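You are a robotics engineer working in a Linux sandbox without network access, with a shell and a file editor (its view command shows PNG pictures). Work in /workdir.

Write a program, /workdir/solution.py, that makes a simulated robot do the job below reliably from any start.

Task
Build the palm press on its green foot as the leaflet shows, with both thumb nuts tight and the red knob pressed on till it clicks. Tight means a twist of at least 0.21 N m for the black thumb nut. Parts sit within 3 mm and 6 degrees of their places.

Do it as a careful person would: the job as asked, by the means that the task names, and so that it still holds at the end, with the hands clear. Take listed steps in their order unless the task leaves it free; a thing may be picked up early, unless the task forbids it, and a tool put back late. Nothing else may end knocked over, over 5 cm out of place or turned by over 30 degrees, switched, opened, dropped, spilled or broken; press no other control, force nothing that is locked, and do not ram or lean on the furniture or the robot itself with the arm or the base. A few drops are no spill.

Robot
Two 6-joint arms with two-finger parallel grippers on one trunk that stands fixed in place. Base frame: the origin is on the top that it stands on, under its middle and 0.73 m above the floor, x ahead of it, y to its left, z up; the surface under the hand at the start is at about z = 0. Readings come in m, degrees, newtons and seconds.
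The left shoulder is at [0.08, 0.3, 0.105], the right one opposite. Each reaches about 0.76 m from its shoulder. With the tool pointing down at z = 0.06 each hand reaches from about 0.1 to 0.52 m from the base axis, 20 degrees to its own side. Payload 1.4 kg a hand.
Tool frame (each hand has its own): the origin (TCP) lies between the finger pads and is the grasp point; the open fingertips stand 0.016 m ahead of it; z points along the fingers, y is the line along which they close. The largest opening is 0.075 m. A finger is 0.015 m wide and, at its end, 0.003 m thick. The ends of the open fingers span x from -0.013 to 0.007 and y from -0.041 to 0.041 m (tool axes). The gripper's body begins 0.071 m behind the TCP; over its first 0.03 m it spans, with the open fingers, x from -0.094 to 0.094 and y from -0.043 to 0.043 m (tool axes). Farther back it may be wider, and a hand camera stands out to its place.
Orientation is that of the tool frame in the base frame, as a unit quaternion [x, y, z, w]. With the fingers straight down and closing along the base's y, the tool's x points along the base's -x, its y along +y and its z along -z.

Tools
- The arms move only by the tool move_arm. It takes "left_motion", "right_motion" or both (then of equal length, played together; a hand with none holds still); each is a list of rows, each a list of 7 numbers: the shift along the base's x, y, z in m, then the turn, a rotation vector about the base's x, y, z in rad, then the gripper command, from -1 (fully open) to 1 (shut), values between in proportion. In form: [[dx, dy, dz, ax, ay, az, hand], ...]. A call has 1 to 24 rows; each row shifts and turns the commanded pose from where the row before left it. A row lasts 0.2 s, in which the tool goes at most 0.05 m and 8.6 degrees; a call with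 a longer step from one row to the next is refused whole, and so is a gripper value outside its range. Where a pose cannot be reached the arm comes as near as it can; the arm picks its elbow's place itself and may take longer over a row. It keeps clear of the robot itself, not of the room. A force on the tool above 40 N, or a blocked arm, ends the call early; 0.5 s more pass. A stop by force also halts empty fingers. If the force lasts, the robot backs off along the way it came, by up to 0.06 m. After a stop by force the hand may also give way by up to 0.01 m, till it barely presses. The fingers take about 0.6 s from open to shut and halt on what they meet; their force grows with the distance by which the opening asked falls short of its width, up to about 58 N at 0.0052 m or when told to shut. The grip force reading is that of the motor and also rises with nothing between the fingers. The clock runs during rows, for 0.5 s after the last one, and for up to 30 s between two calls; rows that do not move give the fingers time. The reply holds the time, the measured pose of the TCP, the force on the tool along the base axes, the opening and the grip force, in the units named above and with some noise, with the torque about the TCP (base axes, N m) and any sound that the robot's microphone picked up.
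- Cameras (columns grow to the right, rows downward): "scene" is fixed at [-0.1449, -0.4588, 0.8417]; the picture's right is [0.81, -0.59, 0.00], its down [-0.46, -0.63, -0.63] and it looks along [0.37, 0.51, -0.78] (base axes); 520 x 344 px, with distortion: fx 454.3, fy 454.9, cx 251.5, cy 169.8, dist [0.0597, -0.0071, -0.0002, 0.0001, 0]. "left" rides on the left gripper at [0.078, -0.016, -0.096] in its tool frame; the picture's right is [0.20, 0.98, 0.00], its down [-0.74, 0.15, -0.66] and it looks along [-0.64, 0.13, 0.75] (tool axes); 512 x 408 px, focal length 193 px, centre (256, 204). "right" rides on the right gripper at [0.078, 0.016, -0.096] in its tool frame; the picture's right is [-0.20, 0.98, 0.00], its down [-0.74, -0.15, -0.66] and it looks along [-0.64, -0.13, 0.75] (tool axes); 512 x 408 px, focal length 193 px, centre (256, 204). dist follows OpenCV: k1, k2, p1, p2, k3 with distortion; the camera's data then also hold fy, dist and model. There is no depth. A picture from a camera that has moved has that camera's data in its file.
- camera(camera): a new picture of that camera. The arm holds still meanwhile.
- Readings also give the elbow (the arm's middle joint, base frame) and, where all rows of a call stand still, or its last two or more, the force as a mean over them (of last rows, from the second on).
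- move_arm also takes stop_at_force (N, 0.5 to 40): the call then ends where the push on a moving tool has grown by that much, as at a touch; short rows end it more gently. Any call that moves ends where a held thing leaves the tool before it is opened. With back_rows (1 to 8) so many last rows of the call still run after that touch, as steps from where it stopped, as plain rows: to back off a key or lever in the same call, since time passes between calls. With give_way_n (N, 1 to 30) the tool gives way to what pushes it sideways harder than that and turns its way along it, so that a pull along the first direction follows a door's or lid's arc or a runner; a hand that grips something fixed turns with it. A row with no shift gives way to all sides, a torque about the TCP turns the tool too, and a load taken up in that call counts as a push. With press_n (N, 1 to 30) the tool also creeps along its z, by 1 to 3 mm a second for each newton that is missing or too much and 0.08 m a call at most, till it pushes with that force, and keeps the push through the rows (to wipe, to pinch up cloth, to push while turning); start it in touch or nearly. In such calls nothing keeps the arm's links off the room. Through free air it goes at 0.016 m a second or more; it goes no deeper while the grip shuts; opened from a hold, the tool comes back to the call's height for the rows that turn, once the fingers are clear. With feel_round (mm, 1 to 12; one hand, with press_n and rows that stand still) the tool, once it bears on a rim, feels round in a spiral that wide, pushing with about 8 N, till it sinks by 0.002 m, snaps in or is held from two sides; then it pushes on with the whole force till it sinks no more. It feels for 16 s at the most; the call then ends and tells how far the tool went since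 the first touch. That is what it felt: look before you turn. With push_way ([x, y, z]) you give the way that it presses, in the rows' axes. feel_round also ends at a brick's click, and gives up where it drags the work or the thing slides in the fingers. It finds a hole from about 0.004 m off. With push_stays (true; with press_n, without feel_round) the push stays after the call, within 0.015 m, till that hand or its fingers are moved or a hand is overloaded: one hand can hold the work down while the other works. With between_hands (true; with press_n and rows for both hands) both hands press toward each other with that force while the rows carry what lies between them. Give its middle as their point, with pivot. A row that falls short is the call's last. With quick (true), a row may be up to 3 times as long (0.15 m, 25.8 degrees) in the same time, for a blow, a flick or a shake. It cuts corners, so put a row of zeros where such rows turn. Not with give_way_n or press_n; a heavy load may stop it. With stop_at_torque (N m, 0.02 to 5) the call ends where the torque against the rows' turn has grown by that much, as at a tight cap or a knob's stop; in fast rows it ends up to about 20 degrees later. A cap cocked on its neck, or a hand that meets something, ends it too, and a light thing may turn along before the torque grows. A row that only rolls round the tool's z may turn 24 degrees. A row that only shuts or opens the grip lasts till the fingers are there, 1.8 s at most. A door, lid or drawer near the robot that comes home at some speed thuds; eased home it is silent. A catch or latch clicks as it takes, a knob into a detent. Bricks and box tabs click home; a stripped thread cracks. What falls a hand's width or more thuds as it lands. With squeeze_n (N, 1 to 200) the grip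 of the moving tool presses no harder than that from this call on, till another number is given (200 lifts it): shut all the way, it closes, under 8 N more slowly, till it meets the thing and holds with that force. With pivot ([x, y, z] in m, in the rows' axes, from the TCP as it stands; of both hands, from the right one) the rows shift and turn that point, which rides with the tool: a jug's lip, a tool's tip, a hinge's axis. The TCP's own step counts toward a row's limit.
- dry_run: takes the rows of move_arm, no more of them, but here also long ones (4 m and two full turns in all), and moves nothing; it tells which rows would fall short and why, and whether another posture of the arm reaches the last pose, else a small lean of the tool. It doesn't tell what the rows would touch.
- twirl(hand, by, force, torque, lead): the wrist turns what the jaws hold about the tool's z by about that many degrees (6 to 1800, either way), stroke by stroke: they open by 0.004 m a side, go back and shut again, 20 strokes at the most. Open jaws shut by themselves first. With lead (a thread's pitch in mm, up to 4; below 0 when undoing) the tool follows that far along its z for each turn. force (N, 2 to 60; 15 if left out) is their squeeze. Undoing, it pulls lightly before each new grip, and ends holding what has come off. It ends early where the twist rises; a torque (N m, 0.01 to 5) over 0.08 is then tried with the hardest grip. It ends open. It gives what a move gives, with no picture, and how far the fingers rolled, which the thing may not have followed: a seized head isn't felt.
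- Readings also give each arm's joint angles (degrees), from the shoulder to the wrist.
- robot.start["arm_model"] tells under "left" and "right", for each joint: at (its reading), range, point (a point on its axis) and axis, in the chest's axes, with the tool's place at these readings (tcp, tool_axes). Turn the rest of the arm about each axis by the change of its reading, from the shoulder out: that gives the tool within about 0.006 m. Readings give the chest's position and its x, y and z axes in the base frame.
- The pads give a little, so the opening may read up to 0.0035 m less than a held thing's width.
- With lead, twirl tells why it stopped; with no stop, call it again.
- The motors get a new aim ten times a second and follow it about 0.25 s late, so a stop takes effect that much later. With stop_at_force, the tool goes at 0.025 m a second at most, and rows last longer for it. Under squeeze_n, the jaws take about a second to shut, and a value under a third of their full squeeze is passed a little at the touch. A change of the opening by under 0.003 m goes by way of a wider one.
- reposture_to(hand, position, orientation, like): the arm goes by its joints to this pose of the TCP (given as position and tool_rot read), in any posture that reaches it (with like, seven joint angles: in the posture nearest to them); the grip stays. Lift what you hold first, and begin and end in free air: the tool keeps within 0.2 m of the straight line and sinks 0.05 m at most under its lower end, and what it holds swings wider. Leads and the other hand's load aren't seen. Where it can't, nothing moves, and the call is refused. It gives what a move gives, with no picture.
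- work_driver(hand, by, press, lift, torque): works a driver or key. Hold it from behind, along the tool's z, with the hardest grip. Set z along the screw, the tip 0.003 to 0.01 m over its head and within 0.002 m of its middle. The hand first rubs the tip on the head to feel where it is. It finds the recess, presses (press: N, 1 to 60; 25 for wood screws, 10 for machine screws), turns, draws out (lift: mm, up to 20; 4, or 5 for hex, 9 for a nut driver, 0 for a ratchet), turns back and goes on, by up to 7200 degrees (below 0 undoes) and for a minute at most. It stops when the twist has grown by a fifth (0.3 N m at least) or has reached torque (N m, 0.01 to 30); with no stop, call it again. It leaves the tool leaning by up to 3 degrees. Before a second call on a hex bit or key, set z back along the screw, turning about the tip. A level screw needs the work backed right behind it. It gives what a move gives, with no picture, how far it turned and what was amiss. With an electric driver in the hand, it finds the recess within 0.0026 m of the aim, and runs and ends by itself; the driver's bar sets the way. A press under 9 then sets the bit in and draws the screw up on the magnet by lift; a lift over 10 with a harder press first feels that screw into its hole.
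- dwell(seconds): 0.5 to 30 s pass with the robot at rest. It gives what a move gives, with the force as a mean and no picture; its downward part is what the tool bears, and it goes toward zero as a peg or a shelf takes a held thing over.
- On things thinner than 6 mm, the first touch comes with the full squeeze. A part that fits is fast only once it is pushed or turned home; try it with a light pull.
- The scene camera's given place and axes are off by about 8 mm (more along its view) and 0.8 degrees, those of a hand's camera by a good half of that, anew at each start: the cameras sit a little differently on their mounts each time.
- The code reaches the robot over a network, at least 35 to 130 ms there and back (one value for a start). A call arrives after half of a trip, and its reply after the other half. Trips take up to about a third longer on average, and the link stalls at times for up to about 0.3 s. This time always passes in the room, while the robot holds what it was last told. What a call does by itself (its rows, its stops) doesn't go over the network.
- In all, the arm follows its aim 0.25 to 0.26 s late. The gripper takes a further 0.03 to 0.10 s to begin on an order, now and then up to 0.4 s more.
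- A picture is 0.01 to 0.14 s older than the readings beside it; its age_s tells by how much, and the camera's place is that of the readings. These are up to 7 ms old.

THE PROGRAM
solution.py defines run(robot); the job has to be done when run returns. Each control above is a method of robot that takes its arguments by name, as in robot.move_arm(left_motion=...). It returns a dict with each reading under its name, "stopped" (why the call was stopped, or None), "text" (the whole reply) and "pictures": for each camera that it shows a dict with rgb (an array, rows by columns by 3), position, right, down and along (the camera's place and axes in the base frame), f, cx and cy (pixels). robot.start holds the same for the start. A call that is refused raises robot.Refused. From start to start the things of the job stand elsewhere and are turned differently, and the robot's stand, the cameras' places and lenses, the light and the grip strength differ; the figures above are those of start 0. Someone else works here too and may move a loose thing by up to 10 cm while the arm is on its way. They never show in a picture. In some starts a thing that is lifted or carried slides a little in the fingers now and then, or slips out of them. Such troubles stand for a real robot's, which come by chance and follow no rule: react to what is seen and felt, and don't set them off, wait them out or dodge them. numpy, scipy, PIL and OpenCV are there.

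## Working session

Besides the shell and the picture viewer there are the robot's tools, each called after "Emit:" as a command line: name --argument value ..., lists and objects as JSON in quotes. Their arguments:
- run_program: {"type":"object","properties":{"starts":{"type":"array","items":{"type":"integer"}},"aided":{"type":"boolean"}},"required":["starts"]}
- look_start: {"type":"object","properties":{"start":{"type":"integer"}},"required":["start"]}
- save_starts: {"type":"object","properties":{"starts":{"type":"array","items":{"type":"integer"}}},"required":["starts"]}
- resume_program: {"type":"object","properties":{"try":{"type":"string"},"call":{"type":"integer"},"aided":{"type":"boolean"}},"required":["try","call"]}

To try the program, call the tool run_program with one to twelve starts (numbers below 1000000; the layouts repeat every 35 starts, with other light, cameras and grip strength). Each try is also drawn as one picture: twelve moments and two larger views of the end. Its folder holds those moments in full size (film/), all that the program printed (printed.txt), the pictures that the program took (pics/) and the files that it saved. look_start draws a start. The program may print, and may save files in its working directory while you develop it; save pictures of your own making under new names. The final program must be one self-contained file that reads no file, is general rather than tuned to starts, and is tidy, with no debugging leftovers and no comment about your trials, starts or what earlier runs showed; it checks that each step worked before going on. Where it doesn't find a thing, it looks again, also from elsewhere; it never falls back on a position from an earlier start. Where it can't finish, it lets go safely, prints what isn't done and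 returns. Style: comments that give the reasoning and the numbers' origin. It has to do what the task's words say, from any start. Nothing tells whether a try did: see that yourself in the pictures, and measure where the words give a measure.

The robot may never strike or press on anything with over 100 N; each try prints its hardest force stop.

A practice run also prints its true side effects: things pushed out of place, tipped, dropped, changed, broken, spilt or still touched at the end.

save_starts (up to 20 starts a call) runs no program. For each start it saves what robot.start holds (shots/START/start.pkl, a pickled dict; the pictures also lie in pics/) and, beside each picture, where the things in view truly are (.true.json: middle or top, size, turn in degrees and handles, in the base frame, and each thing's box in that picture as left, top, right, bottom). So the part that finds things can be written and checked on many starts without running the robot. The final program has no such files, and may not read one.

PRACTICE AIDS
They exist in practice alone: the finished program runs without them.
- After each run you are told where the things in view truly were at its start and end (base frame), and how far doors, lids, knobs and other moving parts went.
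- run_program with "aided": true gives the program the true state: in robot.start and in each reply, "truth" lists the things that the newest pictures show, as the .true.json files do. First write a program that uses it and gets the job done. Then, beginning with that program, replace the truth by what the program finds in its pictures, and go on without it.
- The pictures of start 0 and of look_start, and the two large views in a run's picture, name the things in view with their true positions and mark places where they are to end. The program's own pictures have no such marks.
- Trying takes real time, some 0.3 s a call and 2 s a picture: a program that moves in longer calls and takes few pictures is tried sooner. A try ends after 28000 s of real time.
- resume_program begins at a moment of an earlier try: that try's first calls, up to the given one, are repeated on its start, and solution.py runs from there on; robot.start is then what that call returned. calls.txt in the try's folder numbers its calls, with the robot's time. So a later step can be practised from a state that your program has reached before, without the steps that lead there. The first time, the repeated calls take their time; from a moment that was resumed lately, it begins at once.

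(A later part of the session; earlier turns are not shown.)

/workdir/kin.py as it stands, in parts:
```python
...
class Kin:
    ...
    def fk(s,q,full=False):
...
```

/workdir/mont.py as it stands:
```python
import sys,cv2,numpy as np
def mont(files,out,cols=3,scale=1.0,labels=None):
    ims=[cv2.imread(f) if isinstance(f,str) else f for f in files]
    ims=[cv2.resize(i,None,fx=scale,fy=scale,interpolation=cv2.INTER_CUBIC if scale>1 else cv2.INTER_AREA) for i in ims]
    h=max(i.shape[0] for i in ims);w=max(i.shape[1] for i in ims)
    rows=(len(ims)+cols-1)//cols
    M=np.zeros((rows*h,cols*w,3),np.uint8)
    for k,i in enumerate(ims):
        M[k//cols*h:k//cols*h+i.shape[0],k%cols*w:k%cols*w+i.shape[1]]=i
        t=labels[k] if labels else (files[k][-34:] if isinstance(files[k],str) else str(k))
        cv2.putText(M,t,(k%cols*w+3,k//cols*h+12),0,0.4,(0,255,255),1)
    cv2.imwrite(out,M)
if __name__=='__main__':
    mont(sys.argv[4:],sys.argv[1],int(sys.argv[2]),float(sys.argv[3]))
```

View /workdir/tmp/l1.png

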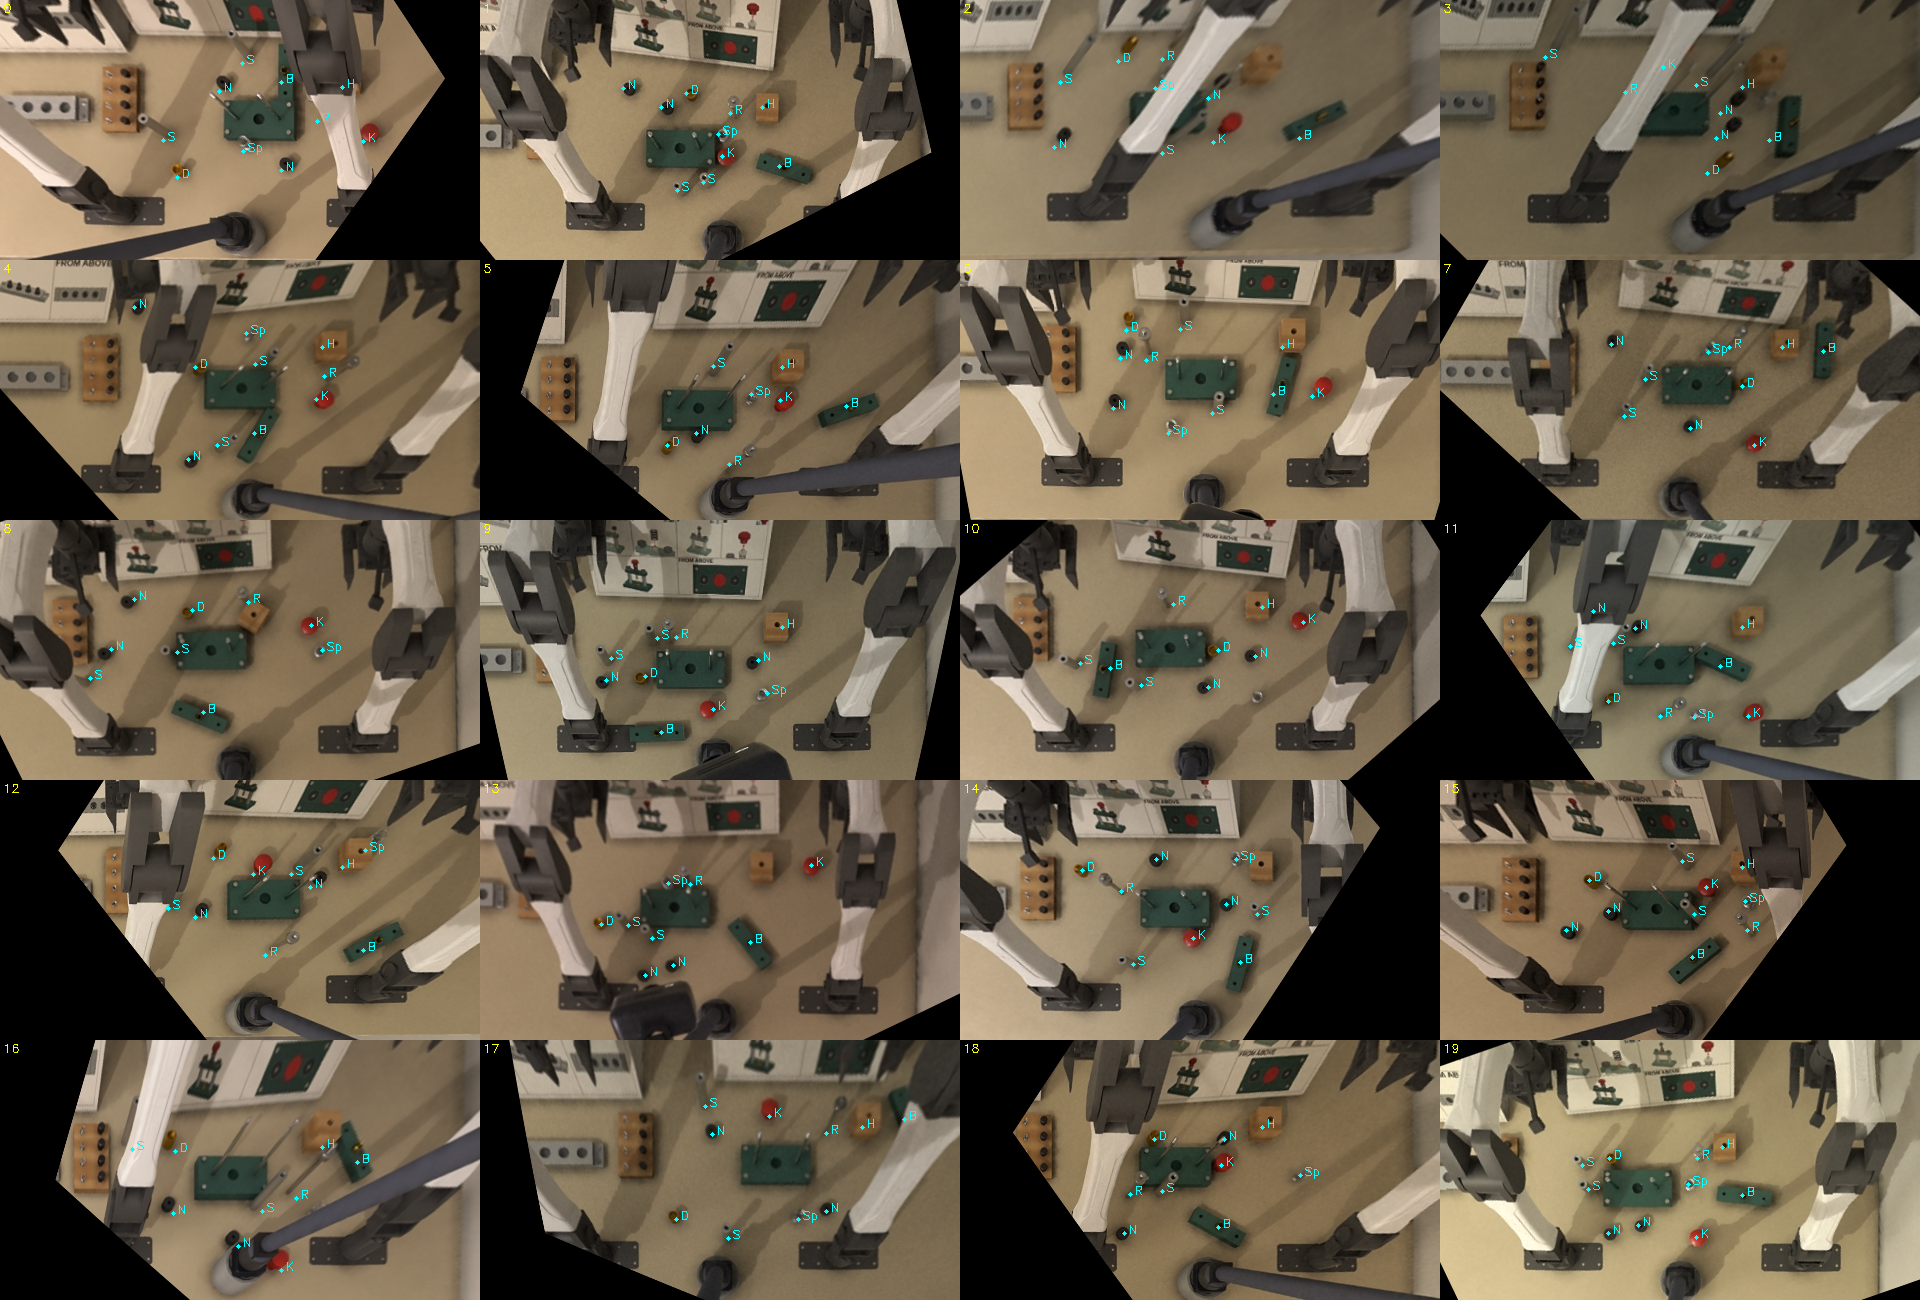

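View /workdir/tmp/l2.png

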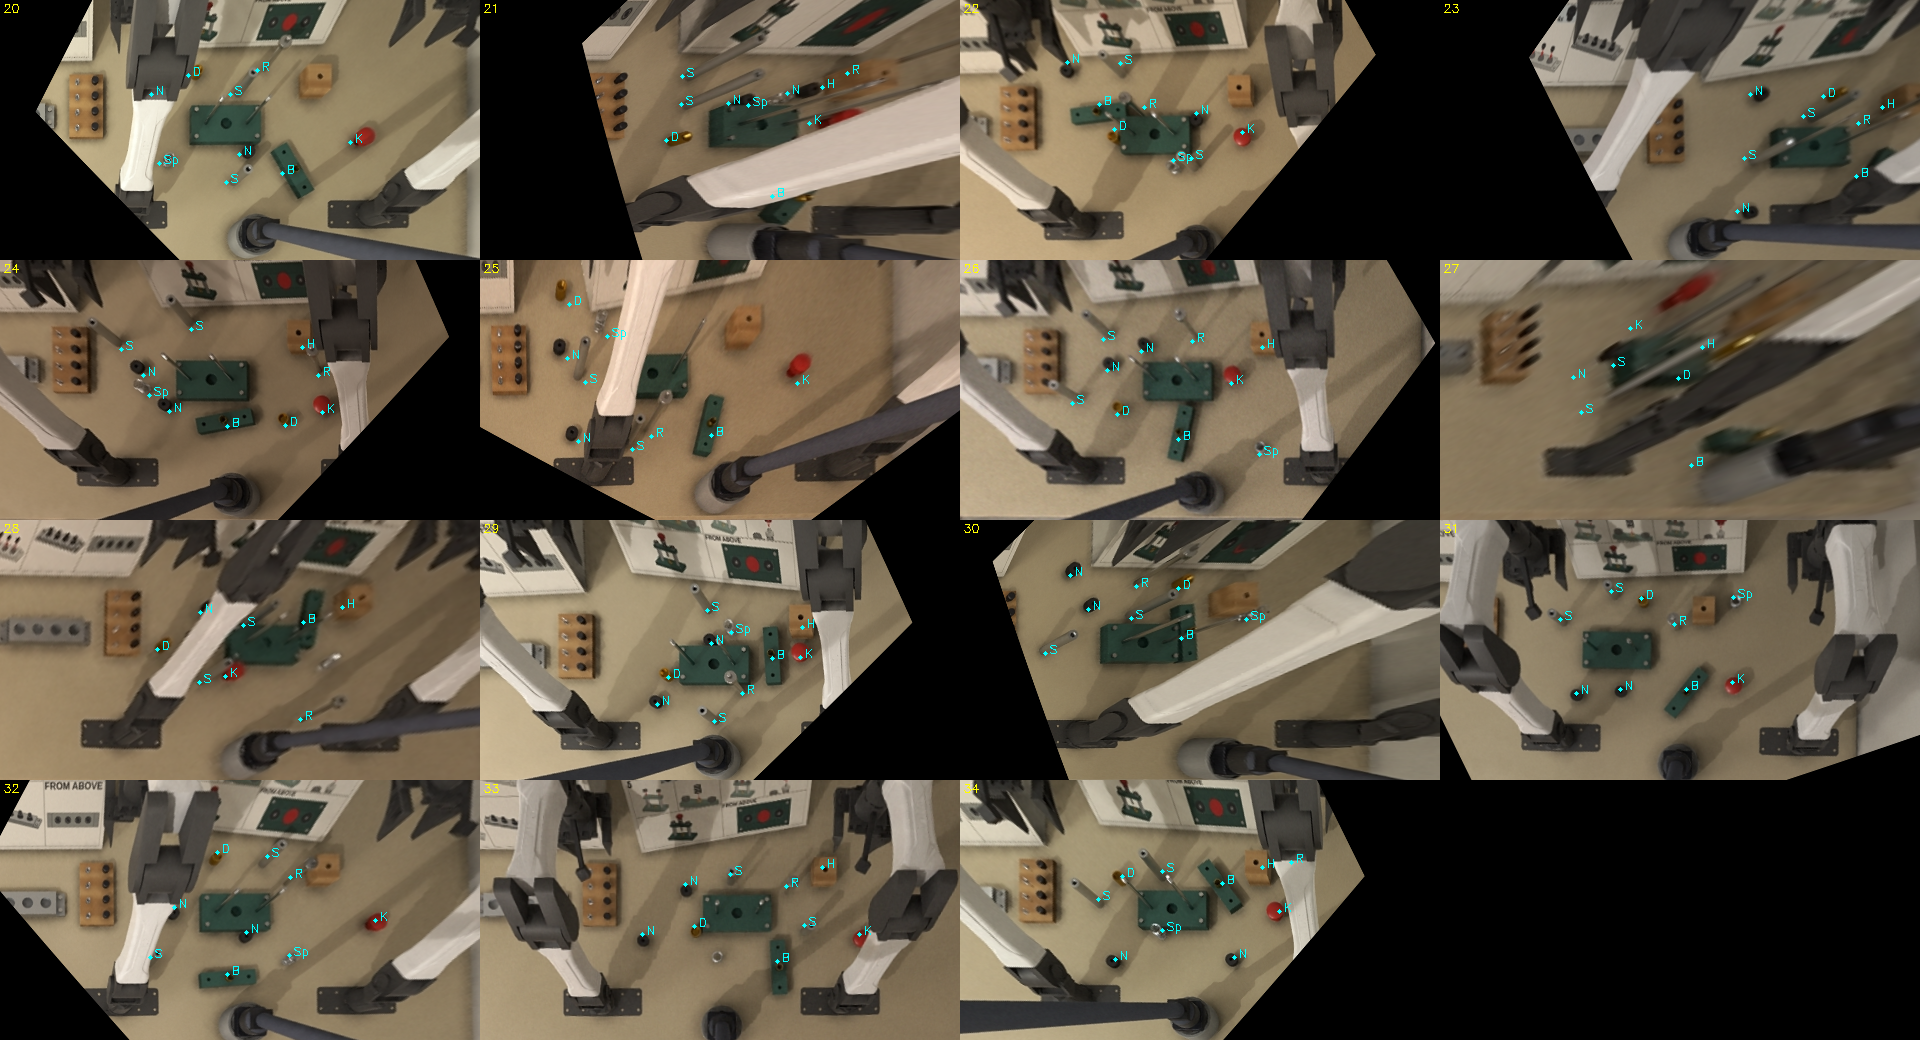

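```bash
cd /workdir
cat > solution.py <<'E'
import numpy as np, pickle, os, sys
from scipy.spatial.transform import Rotation as Rot
D=np.diag([-1.,1,-1])
def ori(yaw,tilt=0,roll=0):
    return Rot.from_euler('z',yaw,degrees=True).as_matrix()@Rot.from_euler('y',-tilt,degrees=True).as_matrix()@Rot.from_euler('z',roll,degrees=True).as_matrix()@D
def run(robot):
    print(os.getcwd(), [m for m in dir(robot) if not m.startswith('_')])
    last=[robot.start]; log=[]
    print(robot.start['truth'])
    def pose(h):
        r=last[0]; return np.array(r[h+'_position']),Rot.from_quat(r[h+'_tool_rot']).as_matrix()
    cmd={h:pose(h) for h in('left','right')}
    def go(h,p,R,g=-1):
        p0,R0=cmd[h]; dp=np.array(p)-p0; dr=Rot.from_matrix(R@R0.T).as_rotvec()
        n=int(max(np.linalg.norm(dp)/0.03,np.linalg.norm(dr)/0.13))+1
        r=robot.move_arm(**{h+'_motion':[list(dp/n)+list(dr/n)+[g]]*n}); last[0]=r
        cmd[h]=(np.array(p),R)
        pp,RR=pose(h)
        print('go',h,np.round(p,3),'err',np.round((pp-p)*1000,1),np.round(Rot.from_matrix(RR@R.T).as_rotvec(degrees=True),1),r[h+'_wrist_force'],r[h+'_joint angles'],r['stopped'],list(r['pictures']),r['clock'])
        return r
    def cam(h):
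        r=robot.camera(camera=h); log.append(r); return r
    r=go('right',[0.35,-0.25,0.22],ori(20,30)); print(r['text'])
    r=cam('right'); print(r['text'], r.keys())
    go('right',[0.3,-0.1,0.22],ori(40,30)); cam('right')
    go('right',[0.25,0.0,0.2],ori(58,20)); cam('right')
    go('right',[0.24,0.05,0.15],ori(62,0)); cam('right')
    go('right',[0.25,0.1,0.15],ori(65,10)); cam('right')
    go('right',[0.3,-0.04,0.15],ori(45,0)); cam('right')
    go('right',[0.2,-0.12,0.15],ori(45,0)); cam('right')
    go('right',[0.2,-0.13,0.06],ori(45,0)); cam('right')
    go('right',[0.2,-0.12,0.15],ori(45,0))
    go('right',[0.3,-0.12,0.15],ori(45,30))
    go('right',[0.3,-0.1,0.1],ori(80,50)); cam('right')
    go('right',[0.3,-0.12,0.2],ori(45,30))
    go('left',[0.4,0.25,0.2],ori(-10,40))
    go('left',[0.45,0.2,0.2],ori(-10,80)); cam('left')
    go('left',[0.45,0.05,0.2],ori(-10,80)); cam('left')
    go('left',[0.45,-0.02,0.18],ori(-10,80)); cam('left')
    cam('scene')
    pickle.dump(log,open('log.pkl','wb'))
E
```

```text
(no output)
```

Emit:
run_program --starts '[1]' --aided true

```text
start 1: the program ran to its end; ended at 25 s after 29 calls; force stops 0; side effects: none; picture: runs/004_start1/film.png
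truly, at the start (base frame, m): brass nest die middle [0.366, 0.085, 0.01], turned 47.0 degrees; spacer sleeve middle [0.144, 0.042, 0.038], turned -66.0 degrees; spacer sleeve middle [0.124, 0.106, 0.038], turned -23.0 degrees; green press bridge middle [0.184, -0.149, 0.012], turned -107.0 degrees; return spring middle [0.263, 0.004, 0.008], turned 74.0 degrees; steel ram middle [0.316, -0.026, 0.051], turned -81.0 degrees; black thumb nut middle [0.378, 0.241, 0.008], turned 60.0 degrees; black thumb nut middle [0.332, 0.145, 0.008], turned -8.0 degrees; red palm knob middle [0.208, -0.005, 0.016], turned -171.0 degrees; big plunger middle [0.337, 0.433, 0.016], turned -60.0 degrees; big plunger middle [0.299, 0.433, 0.016], turned -130.0 degrees; short steel spring coils middle [0.337, 0.477, 0.016], slid to 0.0 (shut 0.0, open 0.007); short steel spring middle [0.337, 0.477, 0.009], turned 90.0 degrees; spring and plunger holder middle [0.28, 0.455, 0.006], turned -90.0 degrees; ram holder middle [0.33, -0.105, 0.019], turned -90.0 degrees; short steel spring middle [0.299, 0.477, 0.009], turned 90.0 degrees
truly, at the end (base frame, m): brass nest die middle [0.366, 0.085, 0.01], turned 47.0 degrees; spacer sleeve middle [0.144, 0.042, 0.038], turned -66.0 degrees; spacer sleeve middle [0.124, 0.106, 0.038], turned -23.0 degrees; green press bridge middle [0.184, -0.149, 0.012], turned -107.0 degrees; return spring middle [0.263, 0.004, 0.008], turned 74.0 degrees; steel ram middle [0.316, -0.026, 0.051], turned -81.0 degrees; black thumb nut middle [0.378, 0.241, 0.008], turned 60.0 degrees; black thumb nut middle [0.332, 0.145, 0.008], turned -8.0 degrees; red palm knob middle [0.208, -0.005, 0.016], turned -171.0 degrees; palm press leaflet middle [0.551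, 0.079, 0.133], turned -96.0 degrees; ram holder middle [0.33, -0.105, 0.019], turned -90.0 degrees; return spring coils middle [0.263, 0.004, 0.023], slid to 0.0 (shut 0.0, open 0.014)
truly, parts that move: short steel spring coils slides from 0 (shut) to 7 (open) mm: 0 at the start, 0 to 0 on the way, 0 at the end; return spring coils slides from 0 (shut) to 14 (open) mm: 0 at the start, 0 to 0 on the way, 0 at the end
1, 0.07, -0.03]
right_gripper_width: 0.075
right_finger_force: 0.0
right_joint angles: [7.7, -9.2, 0.0, 92.4, 68.0, 84.8, -9.3]
right_elbow: [0.0379, -0.3031, 0.3659]
right joints allow a turn about the tool's z of: [130.0, -110.0]
chest position: [0.0001, 0.0, 0.105]
chest axes: [[1.0, 0.0, 0.0], [0.0, 1.0, 0.0], [0.0, 0.0, 1.0]]
taken dict_keys(['stopped', 'text', 'taken', 'truth', 'pictures'])
go right [ 0.3  -0.1   0.22] err [-6.3 -4.1 -5.1] [-0.6  1.1  0.8] [-2.0, -0.9, -1.2] [39.7, -6.8, 0.0, 92.2, 65.9, 89.2, -0.9] None [] 3.4
go right [0.25 0.   0.2 ] err [ 1.7  2.1 -0.8] [ 0.9 -0.8 -0.2] [-1.1, -1.9, -2.0] [57.7, 11.1, 0.0, 75.3, 72.3, 90.3, -0.2] None [] 4.8
go right [0.24 0.05 0.15] err [  5.6 -15.6  14.9] [ 6.2 -3.9 -0.8] [-1.5, -3.1, -1.6] [61.2, 30.8, 0.0, 55.2, 86.7, 90.4, 0.0] None [] 6.0
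go right [0.25 0.1  0.15] err [  2.6 -22.6  17.5] [ 5.2 -2.8 -1.9] [-1.7, -2.3, -1.3] [63.1, 32.5, 0.0, 52.0, 79.6, 90.2, 0.0] None [] 7.2
go right [ 0.3  -0.04  0.15] err [  7.  -10.6   8.5] [ 4.4 -4.7 -0.8] [2.9, 2.6, 0.4] [45.3, 22.5, 0.0, 69.1, 81.9, 90.3, 1.0] None [] 8.8
go right [ 0.2  -0.12  0.15] err [  4.4 -14.5  15.5] [ 4.7 -4.4 -0.9] [1.4, 0.3, 0.7] [48.3, -7.0, 0.0, 101.2, 79.5, 90.3, 4.1] None [] 10.4
go right [ 0.2  -0.13  0.06] err [ -2.8 -16.9  16.4] [ 3.4 -3.3 -1.5] [1.4, 1.8, 0.3] [47.5, -8.4, 0.0, 122.8, 60.9, 90.3, 4.0] None [] 11.8
go right [ 0.2  -0.12  0.15] err [  6.5 -12.7  14.1] [ 6.1 -5.8 -1. ] [-0.7, -2.0, -0.9] [48.2, -8.2, 0.0, 102.4, 77.4, 90.3, 4.2] None [] 13.2
go right [ 0.3  -0.12  0.15] err [ -1.5 -19.1  10.8] [ 3.  -2.6 -2.4] [1.3, 1.6, 1.9] [31.6, -17.5, 0.0, 114.8, 49.2, 83.6, -8.9] None [] 14.8
go right [ 0.3 -0.1  0.1] err [  2.3 -18.2  15.4] [ 5.1  0.7 -3.1] [0.1, 0.1, 1.4] [18.3, -17.0, 0.0, 132.2, 29.3, 45.0, -42.7] None [] 16.6
go right [ 0.3  -0.12  0.2 ] err [  7.5 -10.4  17.9] [ 6.6 -6.4  0.8] [-0.1, -1.7, -1.9] [30.9, -16.7, 0.0, 103.2, 55.2, 80.6, -11.7] None [] 18.4
go left [0.4  0.25 0.2 ] err [-3.4  2.2 -0.8] [-0.6  1.8  0.7] [1.1, 0.6, 2.2] [7.3, -9.1, 0.0, 101.6, 49.2, 88.2, -1.0] None [] 20.1
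go left [0.45 0.2  0.2 ] err [-4.8  0.4 -7.2] [ 0.4  2.8 -0.9] [-0.1, 0.9, 1.4] [16.7, -20.0, 0.0, 138.5, -15.6, 95.6, 1.4] None [] 21.9
go left [0.45 0.05 0.2 ] err [-4.6  1.1 -6.9] [ 1.3  1.  -1.8] [-1.5, 1.8, 0.2] [43.1, -2.1, 0.0, 125.2, -20.0, 121.0, 5.8] None [] 23.7
go left [ 0.45 -0.02  0.18] err [-4.4  3.5 -5.7] [ 1.5  1.  -1.4] [-2.2, 2.5, -0.9] [50.8, 10.0, 0.0, 116.3, -21.8, 128.8, 7.9] None [] 24.9
```

```bash
cd /workdir; ls -R runs/004_start1 | head -70; head -c 6000 runs/004_start1/printed.txt | cut -c1-700; cat runs/004_start1/calls.txt | cut -c1-200 | head -12; python3 mont.py tmp/m1.png 3 1.2 $(ls runs/004_start1/pics/*.png | grep -v 000_ | head -12)
```

```text
runs/004_start1:
calls.txt
film
film.png
log.pkl
pics
printed.txt
solution.py

runs/004_start1/film:
00_0s.png
01_6s.png
02_6s.png
03_12s.png
04_12s.png
05_18s.png
06_18s.png
07_24s.png
08_24s.png
09_25s.png
10_25s.png
11_25s.png

runs/004_start1/pics:
000_left.json
000_left.png
000_right.json
000_right.png
000_scene.json
000_scene.png
002_right.json
002_right.png
004_right.json
004_right.png
006_right.json
006_right.png
009_right.json
009_right.png
011_right.json
011_right.png
013_right.json
013_right.png
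015_right.json
015_right.png
018_right.json
018_right.png
022_right.json
022_right.png
027_left.json
027_left.png
030_left.json
030_left.png
032_left.json
032_left.png
033_scene.json
033_scene.png
/workdir/runs/004_start1 ['Refused', 'start']
[{'name': 'brass nest die', 'centre': [0.366, 0.085, 0.01], 'size': [0.026, 0.026, 0.02], 'yaw': 47.0, 'tilt': 0, 'foot_top_z': [0.0, 0.02]}, {'name': 'spacer sleeve', 'centre': [0.144, 0.042, 0.038], 'size': [0.022, 0.022, 0.075], 'yaw': -66.0, 'tilt': 0, 'foot_top_z': [0.0, 0.075]}, {'name': 'spacer sleeve', 'centre': [0.124, 0.106, 0.038], 'size': [0.022, 0.022, 0.075], 'yaw': -23.0, 'tilt': 0, 'foot_top_z': [0.0, 0.075]}, {'name': 'green press bridge', 'centre': [0.184, -0.149, 0.012], 'size': [0.136, 0.036, 0.024], 'yaw': -107.0, 'tilt': 0, 'foot_top_z': [0.0, 0.024]}, {'name': 'return spring', 'centre': [0.263, 0.004, 0.008], 'size': [0.024, 0.023, 0.015], 'yaw': 74.0, 'tilt': 0, 'foot
go right [ 0.35 -0.25  0.22] err [-1.9 -3.1  2.8] [-0.3  0.7 -1.6] [2.1, 0.0, 1.8] [7.7, -9.2, 0.0, 92.4, 68.0, 84.8, -9.3] None [] 1.6
clock: 1.6
left_position: [0.3969, 0.2944, 0.1144]
left_tool_rot: [-0.003, 1.0, -0.006, -0.007]
left_wrist_force: [1.0, -0.4, 0.6]
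left_torque: [0.02, 0.01, 0.0]
left_gripper_width: 0.075
left_finger_force: 0.0
left_joint angles: [0.5, 25.2, 0.0, 76.3, 79.3, 89.3, 0.8]
left_elbow: [0.192, 0.299, 0.344]
right_position: [0.3481, -0.2531, 0.2228]
right_tool_rot: [-0.155, 0.955, 0.04, 0.249]
right_wrist_force: [2.1, 0.0, 1.8]
right_torque: [-0.01, 0.07, -0.03]
right_gripper_width: 0.075
right_finger_force: 0.0
right_joint angles: [7.7, -9.2, 0.0, 92.4, 68.0, 84.8, -9.3]
right_elbow: [0.0379, -0.3031, 0.3659]
right joints allow a turn about the tool's z of: [130.0, -110.0]
chest position: [0.0001, 0.0, 0.105]
chest axes: [[1.0, 0.0, 0.0], [0.0, 1.0, 0.0], [0.0, 0.0, 1.0]]
taken dict_keys(['stopped', 'text', 'taken', 'truth', 'pictures'])
go right [ 0.3  -0.1   0.22] err [-6.3 -4.1 -5.1] [-0.6  1.1  0.8] [-2.0, -0.9, -1.2] [39.7, -6.8, 0.0, 92.2, 65.9, 89.2, -0.9] None [] 3.4
go right [0.25 0.   0.2 ] err [ 1.7  2.1 -0.8] [ 0.9 -0.8 -0.2] [-1.1, -1.9, -2.0] [57.7, 11.1, 0.0, 75.3, 72.3, 90.3, -0.2] None [] 4.8
go right [0.24 0.05 0.15] err [  5.6 -15.6  14.9] [ 6.2 -3.9 -0.8] [-1.5, -3.1, -1.6] [61.2, 30.8, 0.0, 55.2, 86.7, 90.4, 0.0] None [] 6.0
go right [0.25 0.1  0.15] err [  2.6 -22.6  17.5] [ 5.2 -2.8 -1.9] [-1.7, -2.3, -1.3] [63.1, 32.5, 0.0, 52.0, 79.6, 90.2, 0.0] None [] 7.2
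go right [ 0.3  -0.04  0.15] err [  7.  -10.6   8.5] [ 4.4 -4.7 -0.8] [2.9, 2.6, 0.4] [45.3, 22.5, 0.0, 69.1, 81.9, 90.3, 1.0] None [] 8.8
go right [ 0.2  -0.12  0.15] err [  4.4 -14.5  15.5] [ 4.7 -4.4 -0.9] [1.4, 0.3, 0.7] [48.3, -7.0, 0.0, 101.2, 79.5, 90.3, 4.1] None [] 10.4
go right [ 0.2  -0.13  0.06] err [ -2.8 -16.9  16.4] [ 3.4 -3.3 -1.5] [1.4, 1.8, 0.3] [47.5, -8.4, 0.0, 122.8, 60.9, 90.3, 4.0] None [] 11.8
go right [ 0.2  -0.12  0.15] err [  6.5 -12.7  14.1] [ 6.1 -5.8 -1. ] [-0.7, -2.0, -0.9] [48.2, -8.2, 0.0, 102.4, 77.4, 90.3, 4.2] None [] 13.2
go right [ 0.3  -0.12  0.15] err [ -1.5 -19.1  10.8] [ 3.  -2.6 -2.4] [1.3, 1.6, 1.9] [31.6, -17.5, 0.0, 114.8, 49.2, 83.6, -8.9] None [] 14.8
go right [ 0.3 -0.1  0.1] err [  2.3 -18.2  15.4] [ 5.1  0.7 -3.1] [0.1, 0.1, 1.4] [18.3, -17.0, 0.0, 132.2, 29.3, 45.0, -42.7] None [] 16.6
go right [ 0.3  -0.12  0.2 ] err [  7.5 -10.4  17.9] [ 6.6 -6.4  0.8] [-0.1, -1.7, -1.9] [30.9, -16.7, 0.0, 103.2, 55.2, 80.6, -11.7] None [] 18.4
go left [0.4  0.25 0.2 ] err [-3.4  2.2 -0.8] [-0.6  1.8  0.7] [1.1, 0.6, 2.2] [7.3, -9.1, 0.0, 101.6, 49.2, 88.2, -1.0] None [] 20.1
go left [0.45 0.2  0.2 ] err [-4.8  0.4 -7.2] [ 0.4  2.8 -0.9] [-0.1, 0.9, 1.4] [16.7, -20.0, 0.0, 138.5, -15.6, 95.6, 1.4] None [] 21.9
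go left [0.45 0.05 0.2 ] err [-4.6  1.1 -6.9] [ 1.3  1.  -1.8] [-1.5, 1.8, 0.2] [43.1, -2.1, 0.0, 125.2, -20.0, 121.0, 5.8] None [] 23.7
go left [ 0.45 -0.02  0.18] err [-4.4  3.5 -5.7] [ 1.5  1.  -1.4] [-2.2, 2.5, -0.9] [50.8, 10.0, 0.0, 116.3, -21.8, 128.8, 7.9] None [] 24.9
1 1.6 s move_arm
2 1.6 s camera
3 3.4 s move_arm
4 3.4 s camera
5 4.8 s move_arm
6 4.8 s camera
7 6.0 s move_arm
8 6.0 s camera
9 7.2 s move_arm
10 7.2 s camera
11 8.8 s move_arm
12 8.8 s camera
```

View /workdir/tmp/m1.png

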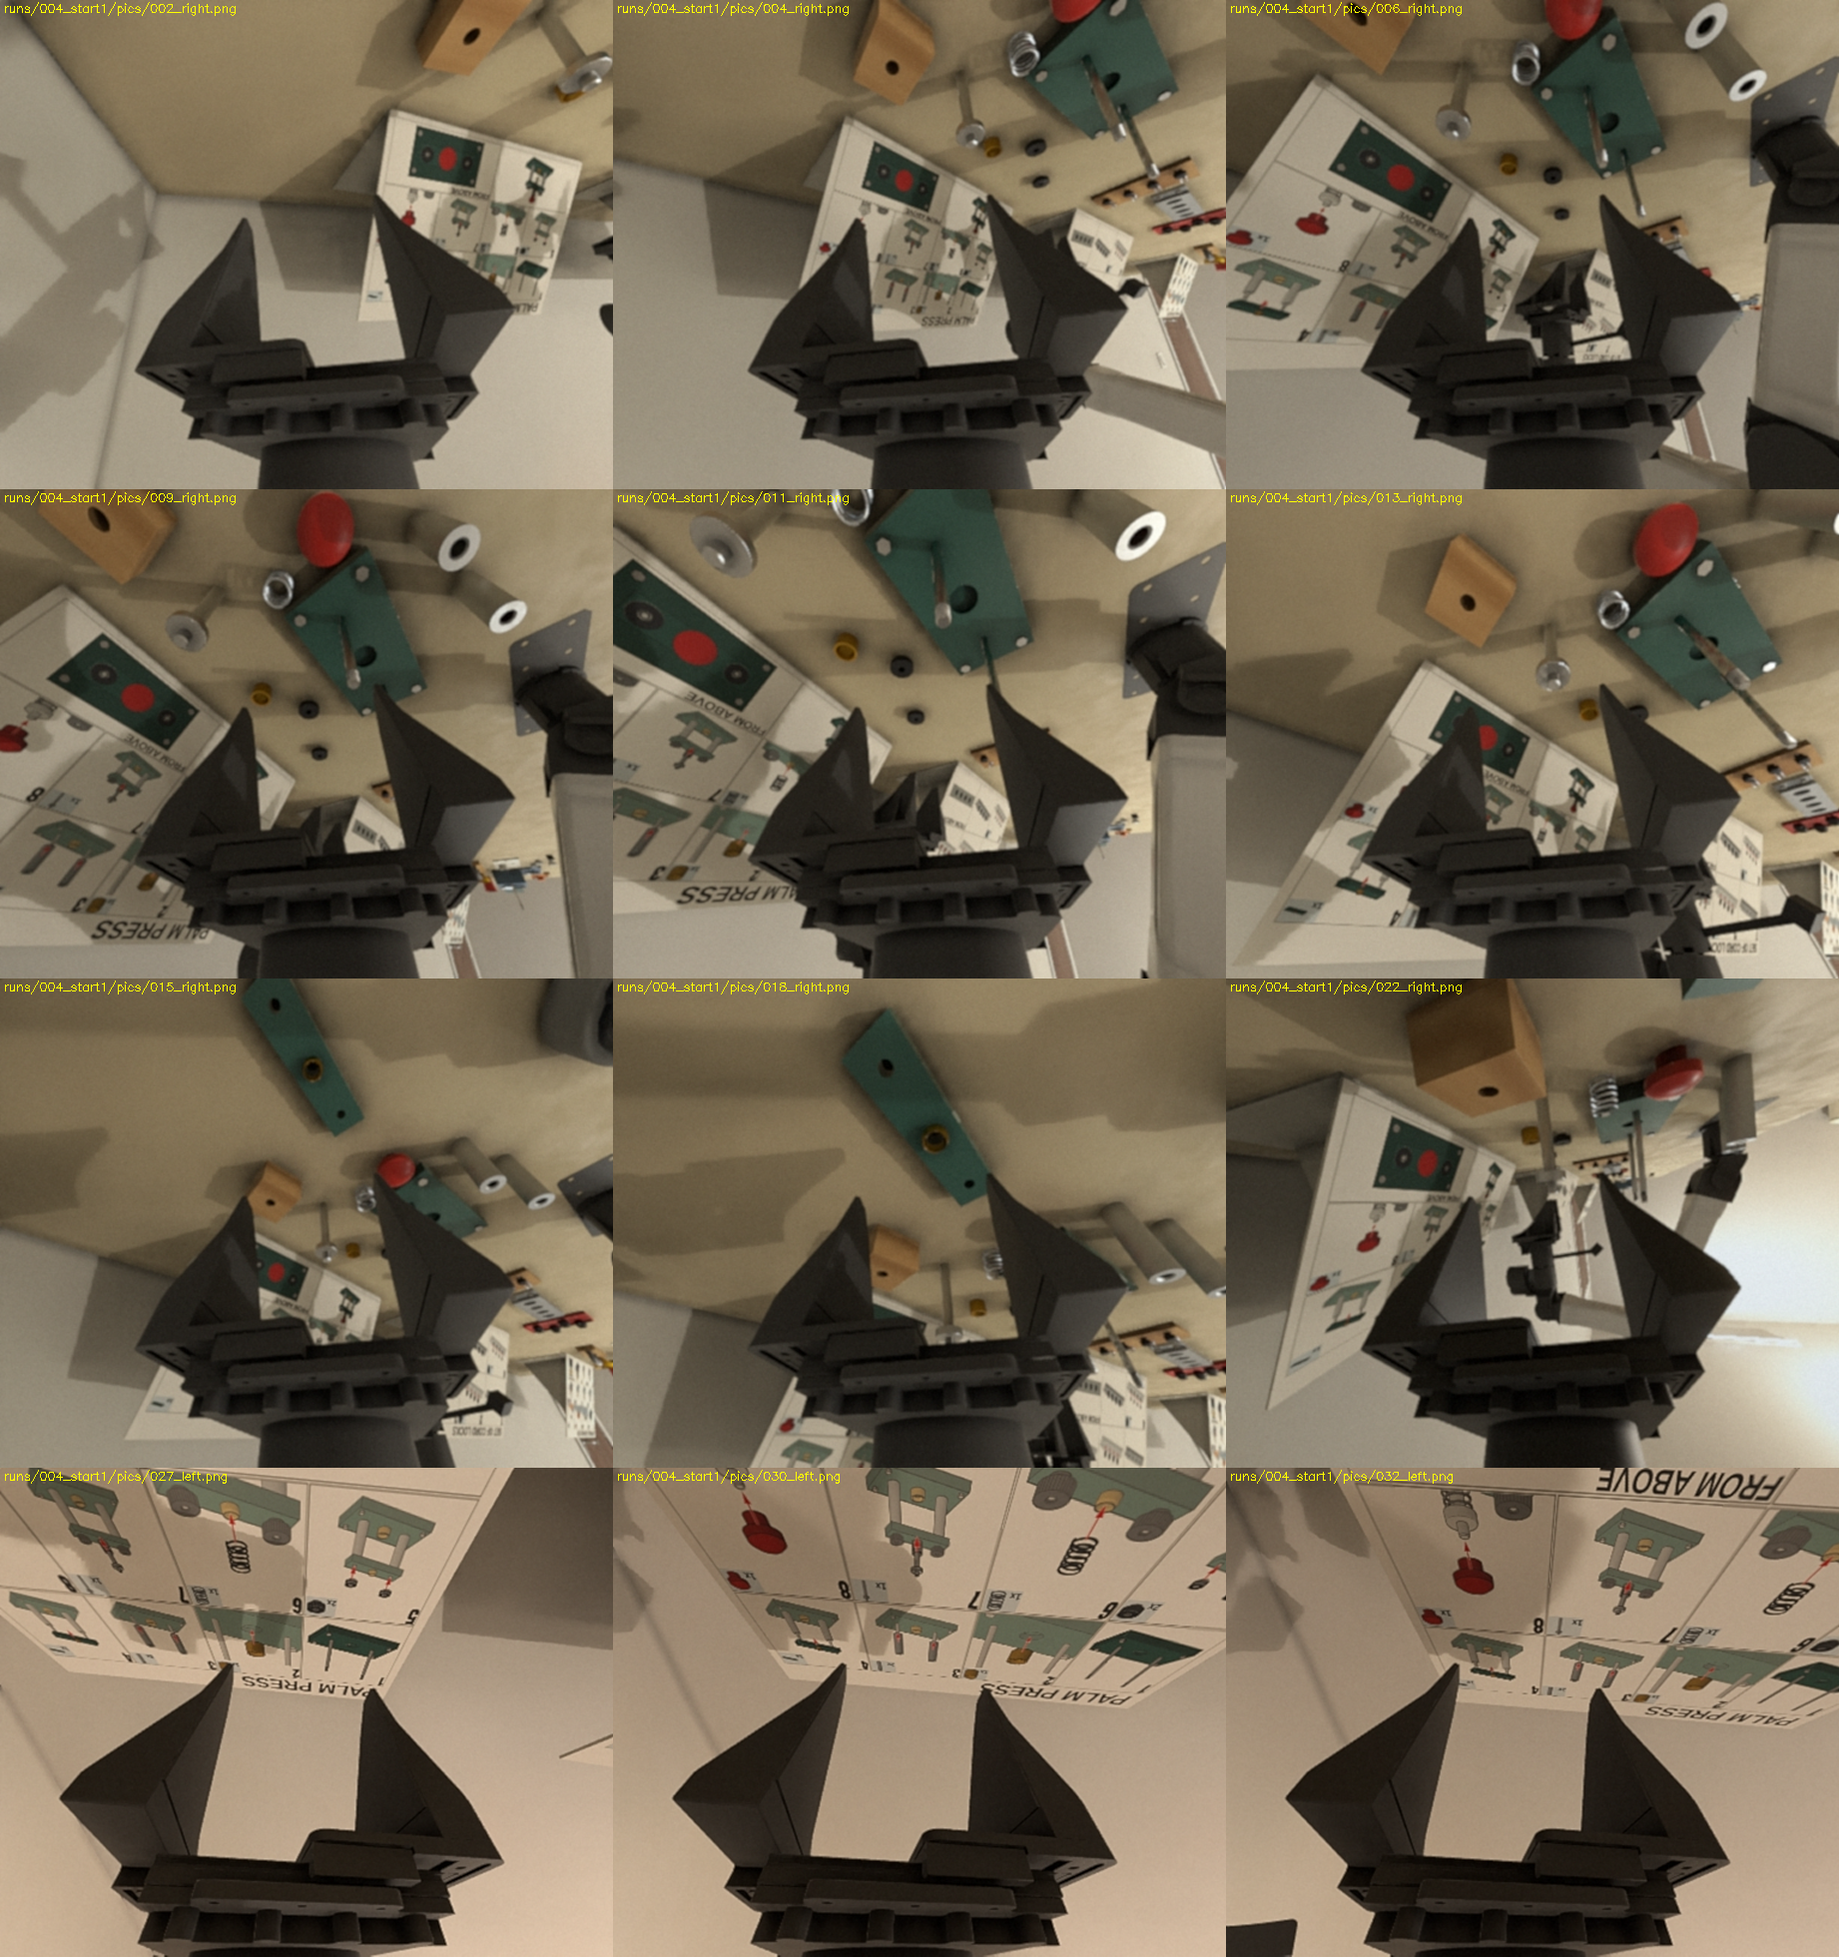

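```bash
cd /workdir; cat > t1.py <<'E'
from kin import *
np.set_printoptions(precision=4,suppress=True,linewidth=150)
for s in [0,1,2,27]:
  d=pickle.load(open(f'shots/{s}/start.pkl','rb'))
  for h in ['left','right']:
    k=Kin(d['arm_model'][h],np.array(d['chest position']))
    p,R,P,A=k.fk(np.radians([0,0,90,90,90,0]),True)
    if s==0: print(P,A,R)
    pic=d['pictures'][h]
    C=np.array([pic['right'],pic['down'],pic['along']]).T
    print(s,h,p,d['chest position'],k.R0.T@(pic['position']-k.p0),Rot.from_matrix(k.R0.T@C).as_rotvec(),pic['f'],pic['cx'],pic['rgb'].shape,pic.get('dist'))
fs=[(pickle.load(open(f'shots/{s}/start.pkl','rb'))) for s in range(40)]
print([(d['pictures']['left']['f'],d['pictures']['right']['f']) for d in fs][:8])
print(np.array([d['left_position']+d['right_position']+d['chest position'] for d in fs]).std(0))
print(np.array([d['left_position']+d['right_position']+d['chest position'] for d in fs])[:12])
E
python3 t1.py
```

```text
[[0.06   0.3001 0.0639]
 [0.08   0.3001 0.1048]
 [0.08   0.3001 0.3688]
 [0.325  0.3001 0.4288]
 [0.3645 0.3002 0.3548]
 [0.3251 0.3001 0.3195]] [[ 0.  0. -1.]
 [-0.  1.  0.]
 [-0.  1. -0.]
 [-0.  1.  0.]
 [ 1.  0.  0.]
 [-0.  0.  1.]] [[-1.  0.  0.]
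 [ 0.  1.  0.]
 [-0.  0. -1.]]
0 left [0.281  0.3001 0.1885] [-0.0, 0.0001, 0.1048] [ 0.0785 -0.0158 -0.0962] [-0.6003 -0.4879  1.3042] 193.1 256.0 (408, 512, 3) None
[[ 0.06   -0.2999  0.0639]
 [ 0.08   -0.2998  0.1048]
 [ 0.08   -0.2999  0.3688]
 [ 0.325  -0.2999  0.4288]
 [ 0.3645 -0.2998  0.3549]
 [ 0.325  -0.2999  0.3195]] [[ 0.      0.      1.    ]
 [-0.      1.      0.    ]
 [-0.      1.     -0.    ]
 [-0.      1.      0.    ]
 [-1.     -0.      0.0002]
 [-0.0001 -0.     -1.    ]] [[-1.      0.     -0.0001]
 [ 0.      1.      0.    ]
 [ 0.0001  0.     -1.    ]]
0 right [ 0.281  -0.2999  0.1885] [-0.0, 0.0001, 0.1048] [ 0.0788  0.0155 -0.0964] [-0.5156 -0.6323  1.6906] 193.1 256.0 (408, 512, 3) None
1 left [0.2811 0.3    0.1888] [0.0001, 0.0, 0.105] [ 0.0777 -0.0168 -0.0959] [-0.6017 -0.4868  1.3025] 193.1 256.0 (408, 512, 3) None
1 right [ 0.2811 -0.3001  0.1888] [0.0001, 0.0, 0.105] [ 0.0775  0.0171 -0.0962] [-0.5176 -0.6309  1.6886] 193.1 256.0 (408, 512, 3) None
2 left [0.281  0.3001 0.1886] [-0.0, 0.0001, 0.1049] [ 0.0775 -0.0161 -0.0963] [-0.5985 -0.487   1.3045] 193.1 256.0 (408, 512, 3) None
2 right [ 0.281  -0.2999  0.1887] [-0.0, 0.0001, 0.1049] [ 0.0787  0.0167 -0.0961] [-0.5136 -0.6318  1.6907] 193.1 256.0 (408, 512, 3) None
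27 left [0.2811 0.3    0.1887] [0.0001, 0.0, 0.105] [ 0.0778 -0.0161 -0.0962] [-0.5993 -0.4881  1.3041] 193.1 256.0 (408, 512, 3) None
27 right [ 0.2811 -0.3     0.1887] [0.0001, 0.0, 0.105] [ 0.0784  0.0168 -0.0961] [-0.5145 -0.6328  1.6904] 193.1 256.0 (408, 512, 3) None
[(193.1, 193.1), (193.1, 193.1), (193.1, 193.1), (193.1, 193.1), (193.1, 193.1), (193.1, 193.1), (193.1, 193.1), (193.1, 193.1)]
[0.0005 0.0004 0.006  0.0005 0.0004 0.0009 0.0001 0.0001 0.0001]
[[ 0.3981  0.2942  0.1166  0.398  -0.2956  0.1223 -0.      0.0001  0.1048]
 [ 0.3969  0.2946  0.1144  0.3984 -0.2953  0.122   0.0001  0.      0.105 ]
 [ 0.3973  0.2945  0.1143  0.398  -0.295   0.1218 -0.      0.0001  0.1049]
 [ 0.3981  0.2939  0.115   0.3979 -0.2948  0.122   0.0001 -0.0001  0.1051]
 [ 0.3981  0.2938  0.1075  0.3978 -0.2944  0.1214 -0.     -0.0001  0.1049]
 [ 0.3973  0.2941  0.1148  0.398  -0.2954  0.1222  0.0001 -0.      0.1052]
 [ 0.3976  0.2949  0.1141  0.3978 -0.2945  0.1217 -0.      0.0001  0.1051]
 [ 0.3975  0.2941  0.1197  0.399  -0.2946  0.1216 -0.     -0.0001  0.1052]
 [ 0.3974  0.2943  0.1147  0.3979 -0.2948  0.1219  0.0002  0.      0.1049]
 [ 0.3979  0.2941  0.1127  0.3978 -0.2946  0.1217 -0.     -0.0001  0.105 ]
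 [ 0.3973  0.2944  0.1143  0.3973 -0.2954  0.1225  0.      0.0001  0.105 ]
 [ 0.3971  0.2947  0.116   0.3973 -0.2951  0.123  -0.0001 -0.0002  0.1051]]
```

```bash
cd /workdir
cat > lib0.py <<'E'
import numpy as np, pickle, os, sys, time
from scipy.spatial.transform import Rotation as Rot
np.set_printoptions(precision=4,suppress=True,linewidth=170)
D=np.diag([-1.,1,-1])
def rx(a): c,s=np.cos(a),np.sin(a); return np.array([[1,0,0],[0,c,-s],[0,s,c]])
def ry(a): c,s=np.cos(a),np.sin(a); return np.array([[c,0,s],[0,1,0],[-s,0,c]])
def rz(a): c,s=np.cos(a),np.sin(a); return np.array([[c,-s,0],[s,c,0],[0,0,1]])
rad=np.radians; deg=np.degrees
SG={'left':1,'right':-1}
def joints(r,h):
    j=np.array(r[h+'_joint angles']); s=SG[h]
    return rad([-s*j[0],j[1],j[3],j[4],s*(j[5]-90),s*j[6]])
def fk(h,q,full=False):
    R=rz(q[0]); p=np.array([0.06,0.3*SG[h],0.105]); P=[p];A=[R[:,2]]
    p=p+R@[0.02,0,0];P.append(p);A.append(R[:,1])
    R=R@ry(q[1]); p=p+R@[0,0,0.264];P.append(p);A.append(R[:,1])
    R=R@ry(q[2]-np.pi/2); p=p+R@[0.245,0,0.06];P.append(p);A.append(R[:,1])
    R=R@ry(q[3]-np.pi/2); p=p+R@[0,0,-0.074];P.append(p);A.append(R[:,0])
    R=R@rx(q[4]);P.append(p);A.append(R[:,2])
    R=R@rz(q[5])@D; p=p+R@[0.044,0,0.1662]
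    return (p,R,np.array(P),np.array(A)) if full else (p,R)
LO=rad([-145,-85,5,-85,-85,-115]);HI=rad([145,115,172,85,85,115])
def ik(h,p,R):
    w=np.array(p)-R@[0.044,0,0.1662]-[0.06,0.3*SG[h],0.105]
    q1=np.arctan2(w[1],w[0]); M=rz(-q1)@R@D
    pitch=np.arctan2(M[0,2],M[2,2]); q5=-np.arcsin(M[1,2]); q6=np.arctan2(M[1,0],M[1,1])
    x=np.hypot(w[0],w[1])-0.02+0.074*np.sin(pitch); z=w[2]+0.074*np.cos(pitch)
    a,b=0.264,np.hypot(0.245,0.06); c=(x*x+z*z-a*a-b*b)/(2*a*b)
    if abs(c)>1: return None
    e=np.arccos(c); q2=np.arctan2(x,z)-np.arctan2(b*np.sin(e),a+b*np.cos(e)); q3=e+np.arctan2(0.06,0.245)
    q=np.array([q1,q2,q3,pitch+np.pi-q2-q3,q5,q6])
    return q if np.all(q>=LO)and np.all(q<=HI) else None
def ori(yaw,tilt=0,roll=0): return rz(rad(yaw))@ry(-rad(tilt))@rz(rad(roll))@D
class Arm:
    def __init__(s,robot,h,log):
        s.robot,s.h,s.r,s.log=robot,h,robot.start,log
        s.qc=joints(robot.start,h); s.g=-1
    @property
    def q(s): return joints(s.r,s.h)
    def path(s,qs,**kw):
        for i in range(0,len(qs),24):
            rows=[];p0,R0=fk(s.h,s.qc)
            for q in qs[i:i+24]:
                p,R=fk(s.h,q); rows.append([float(v) for v in np.r_[p-p0,Rot.from_matrix(R@R0.T).as_rotvec(),s.g]]);p0,R0=p,R
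            s.r=s.robot.move_arm(**{s.h+'_motion':rows},**kw); s.qc=np.array(q)
            s.log.append(('move',s.h,s.qc.copy(),s.r))
        return s.r
    def goq(s,q,**kw):
        n=1
        while True:
            qs=[s.qc+(q-s.qc)*k/n for k in range(n+1)]
            F=[fk(s.h,x) for x in qs]
            if all(np.linalg.norm(a[0]-b[0])<0.04 and Rot.from_matrix(a[1]@b[1].T).magnitude()<0.14 for a,b in zip(F,F[1:])): break
            n+=1
        return s.path(qs[1:],**kw)
    def line(s,p,R,step=0.03,**kw):
        p0,R0=fk(s.h,s.qc); dr=Rot.from_matrix(R@R0.T).as_rotvec()
        n=int(max(np.linalg.norm(p-p0)/step,np.linalg.norm(dr)/0.13))+1
        qs=[ik(s.h,p0+(p-p0)*k/n,Rot.from_rotvec(dr*k/n).as_matrix()@R0) for k in range(1,n+1)]
        assert all(q is not None for q in qs)
        return s.path(qs,**kw)
    def cam(s):
        r=s.robot.camera(camera=s.h); s.log.append(('cam',s.h,s.r,r)); return r
E
cat > e1.py <<'E'
def run(robot):
    log=[]; rng=np.random.default_rng(0)
    H=[t for t in robot.start['truth'] if t['name']=='ram holder'][0]['centre']
    F=np.array([H[0]-0.1,H[1]+0.205,0.02])
    arms={h:Arm(robot,h,log) for h in SG}
    park={h:ik(h,[0.25,0.38*SG[h],0.22],ori(23*SG[h],25)) for h in SG}
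    for h in SG: arms[h].goq(park[h]); print(deg(arms[h].q-park[h]))
    for h in SG:
        a=arms[h]; n=0
        while n<30:
            yaw=deg(np.arctan2(F[1]-0.3*SG[h],F[0]-0.06))
            R=rz(rad(yaw))@rx(rad(rng.uniform(-25,25)))@ori(0,rng.uniform(-5,45),rng.uniform(-100,100))
            p=F+[rng.uniform(-.13,.13),rng.uniform(-.15,.15),0]; p[2]=rng.uniform(0.165,0.25)
            q=ik(h,p,R)
            if q is None: continue
            c=p+R@[0.078,-0.016*SG[h],-0.096]; C=R@Rot.from_rotvec([-0.6,-0.487,1.304] if h=='left' else [-0.515,-0.632,1.69]).as_matrix()
            v=C.T@(F-c); u=v[:2]/v[2]*193+[256,204]
            if v[2]<0 or not(110<u[0]<400 and 50<u[1]<150): continue
            if min(fk(h,a.qc+(q-a.qc)*t)[0][2] for t in np.linspace(0,1,12))<0.16: continue
            a.goq(q); a.path([q]*2); a.cam(); n+=1
            print(h,deg(q).round(0),deg(a.q-q).round(2),a.r['stopped'])
        a.goq(park[h])
    pickle.dump(log,open('log.pkl','wb'))
E
cat lib0.py e1.py > solution.py; python3 -c "
from lib0 import *
d=pickle.load(open('shots/0/start.pkl','rb'))
for h in SG:
    q=joints(d,h);print(fk(h,q)[0],d[h+'_position'],deg(q),deg(ik(h,*fk(h,q))))
    q=rad([30,10,80,50,30,-70]);print(deg(ik(h,*fk(h,q))))
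"
```

```text
[0.3982 0.2942 0.1166] [0.3981, 0.2942, 0.1166] [-0.5 25.3 75.6 79.7 -0.8  0.7] [-0.5 25.3 75.6 79.7 -0.8  0.7]
[ 30.  10.  80.  50.  30. -70.]
[ 0.3978 -0.2957  0.122 ] [0.398, -0.2956, 0.1223] [ 0.4 25.9 73.6 81.7  0.5 -0.7] [ 0.4 25.9 73.6 81.7  0.5 -0.7]
[ 30.  10.  80.  50.  30. -70.]
```

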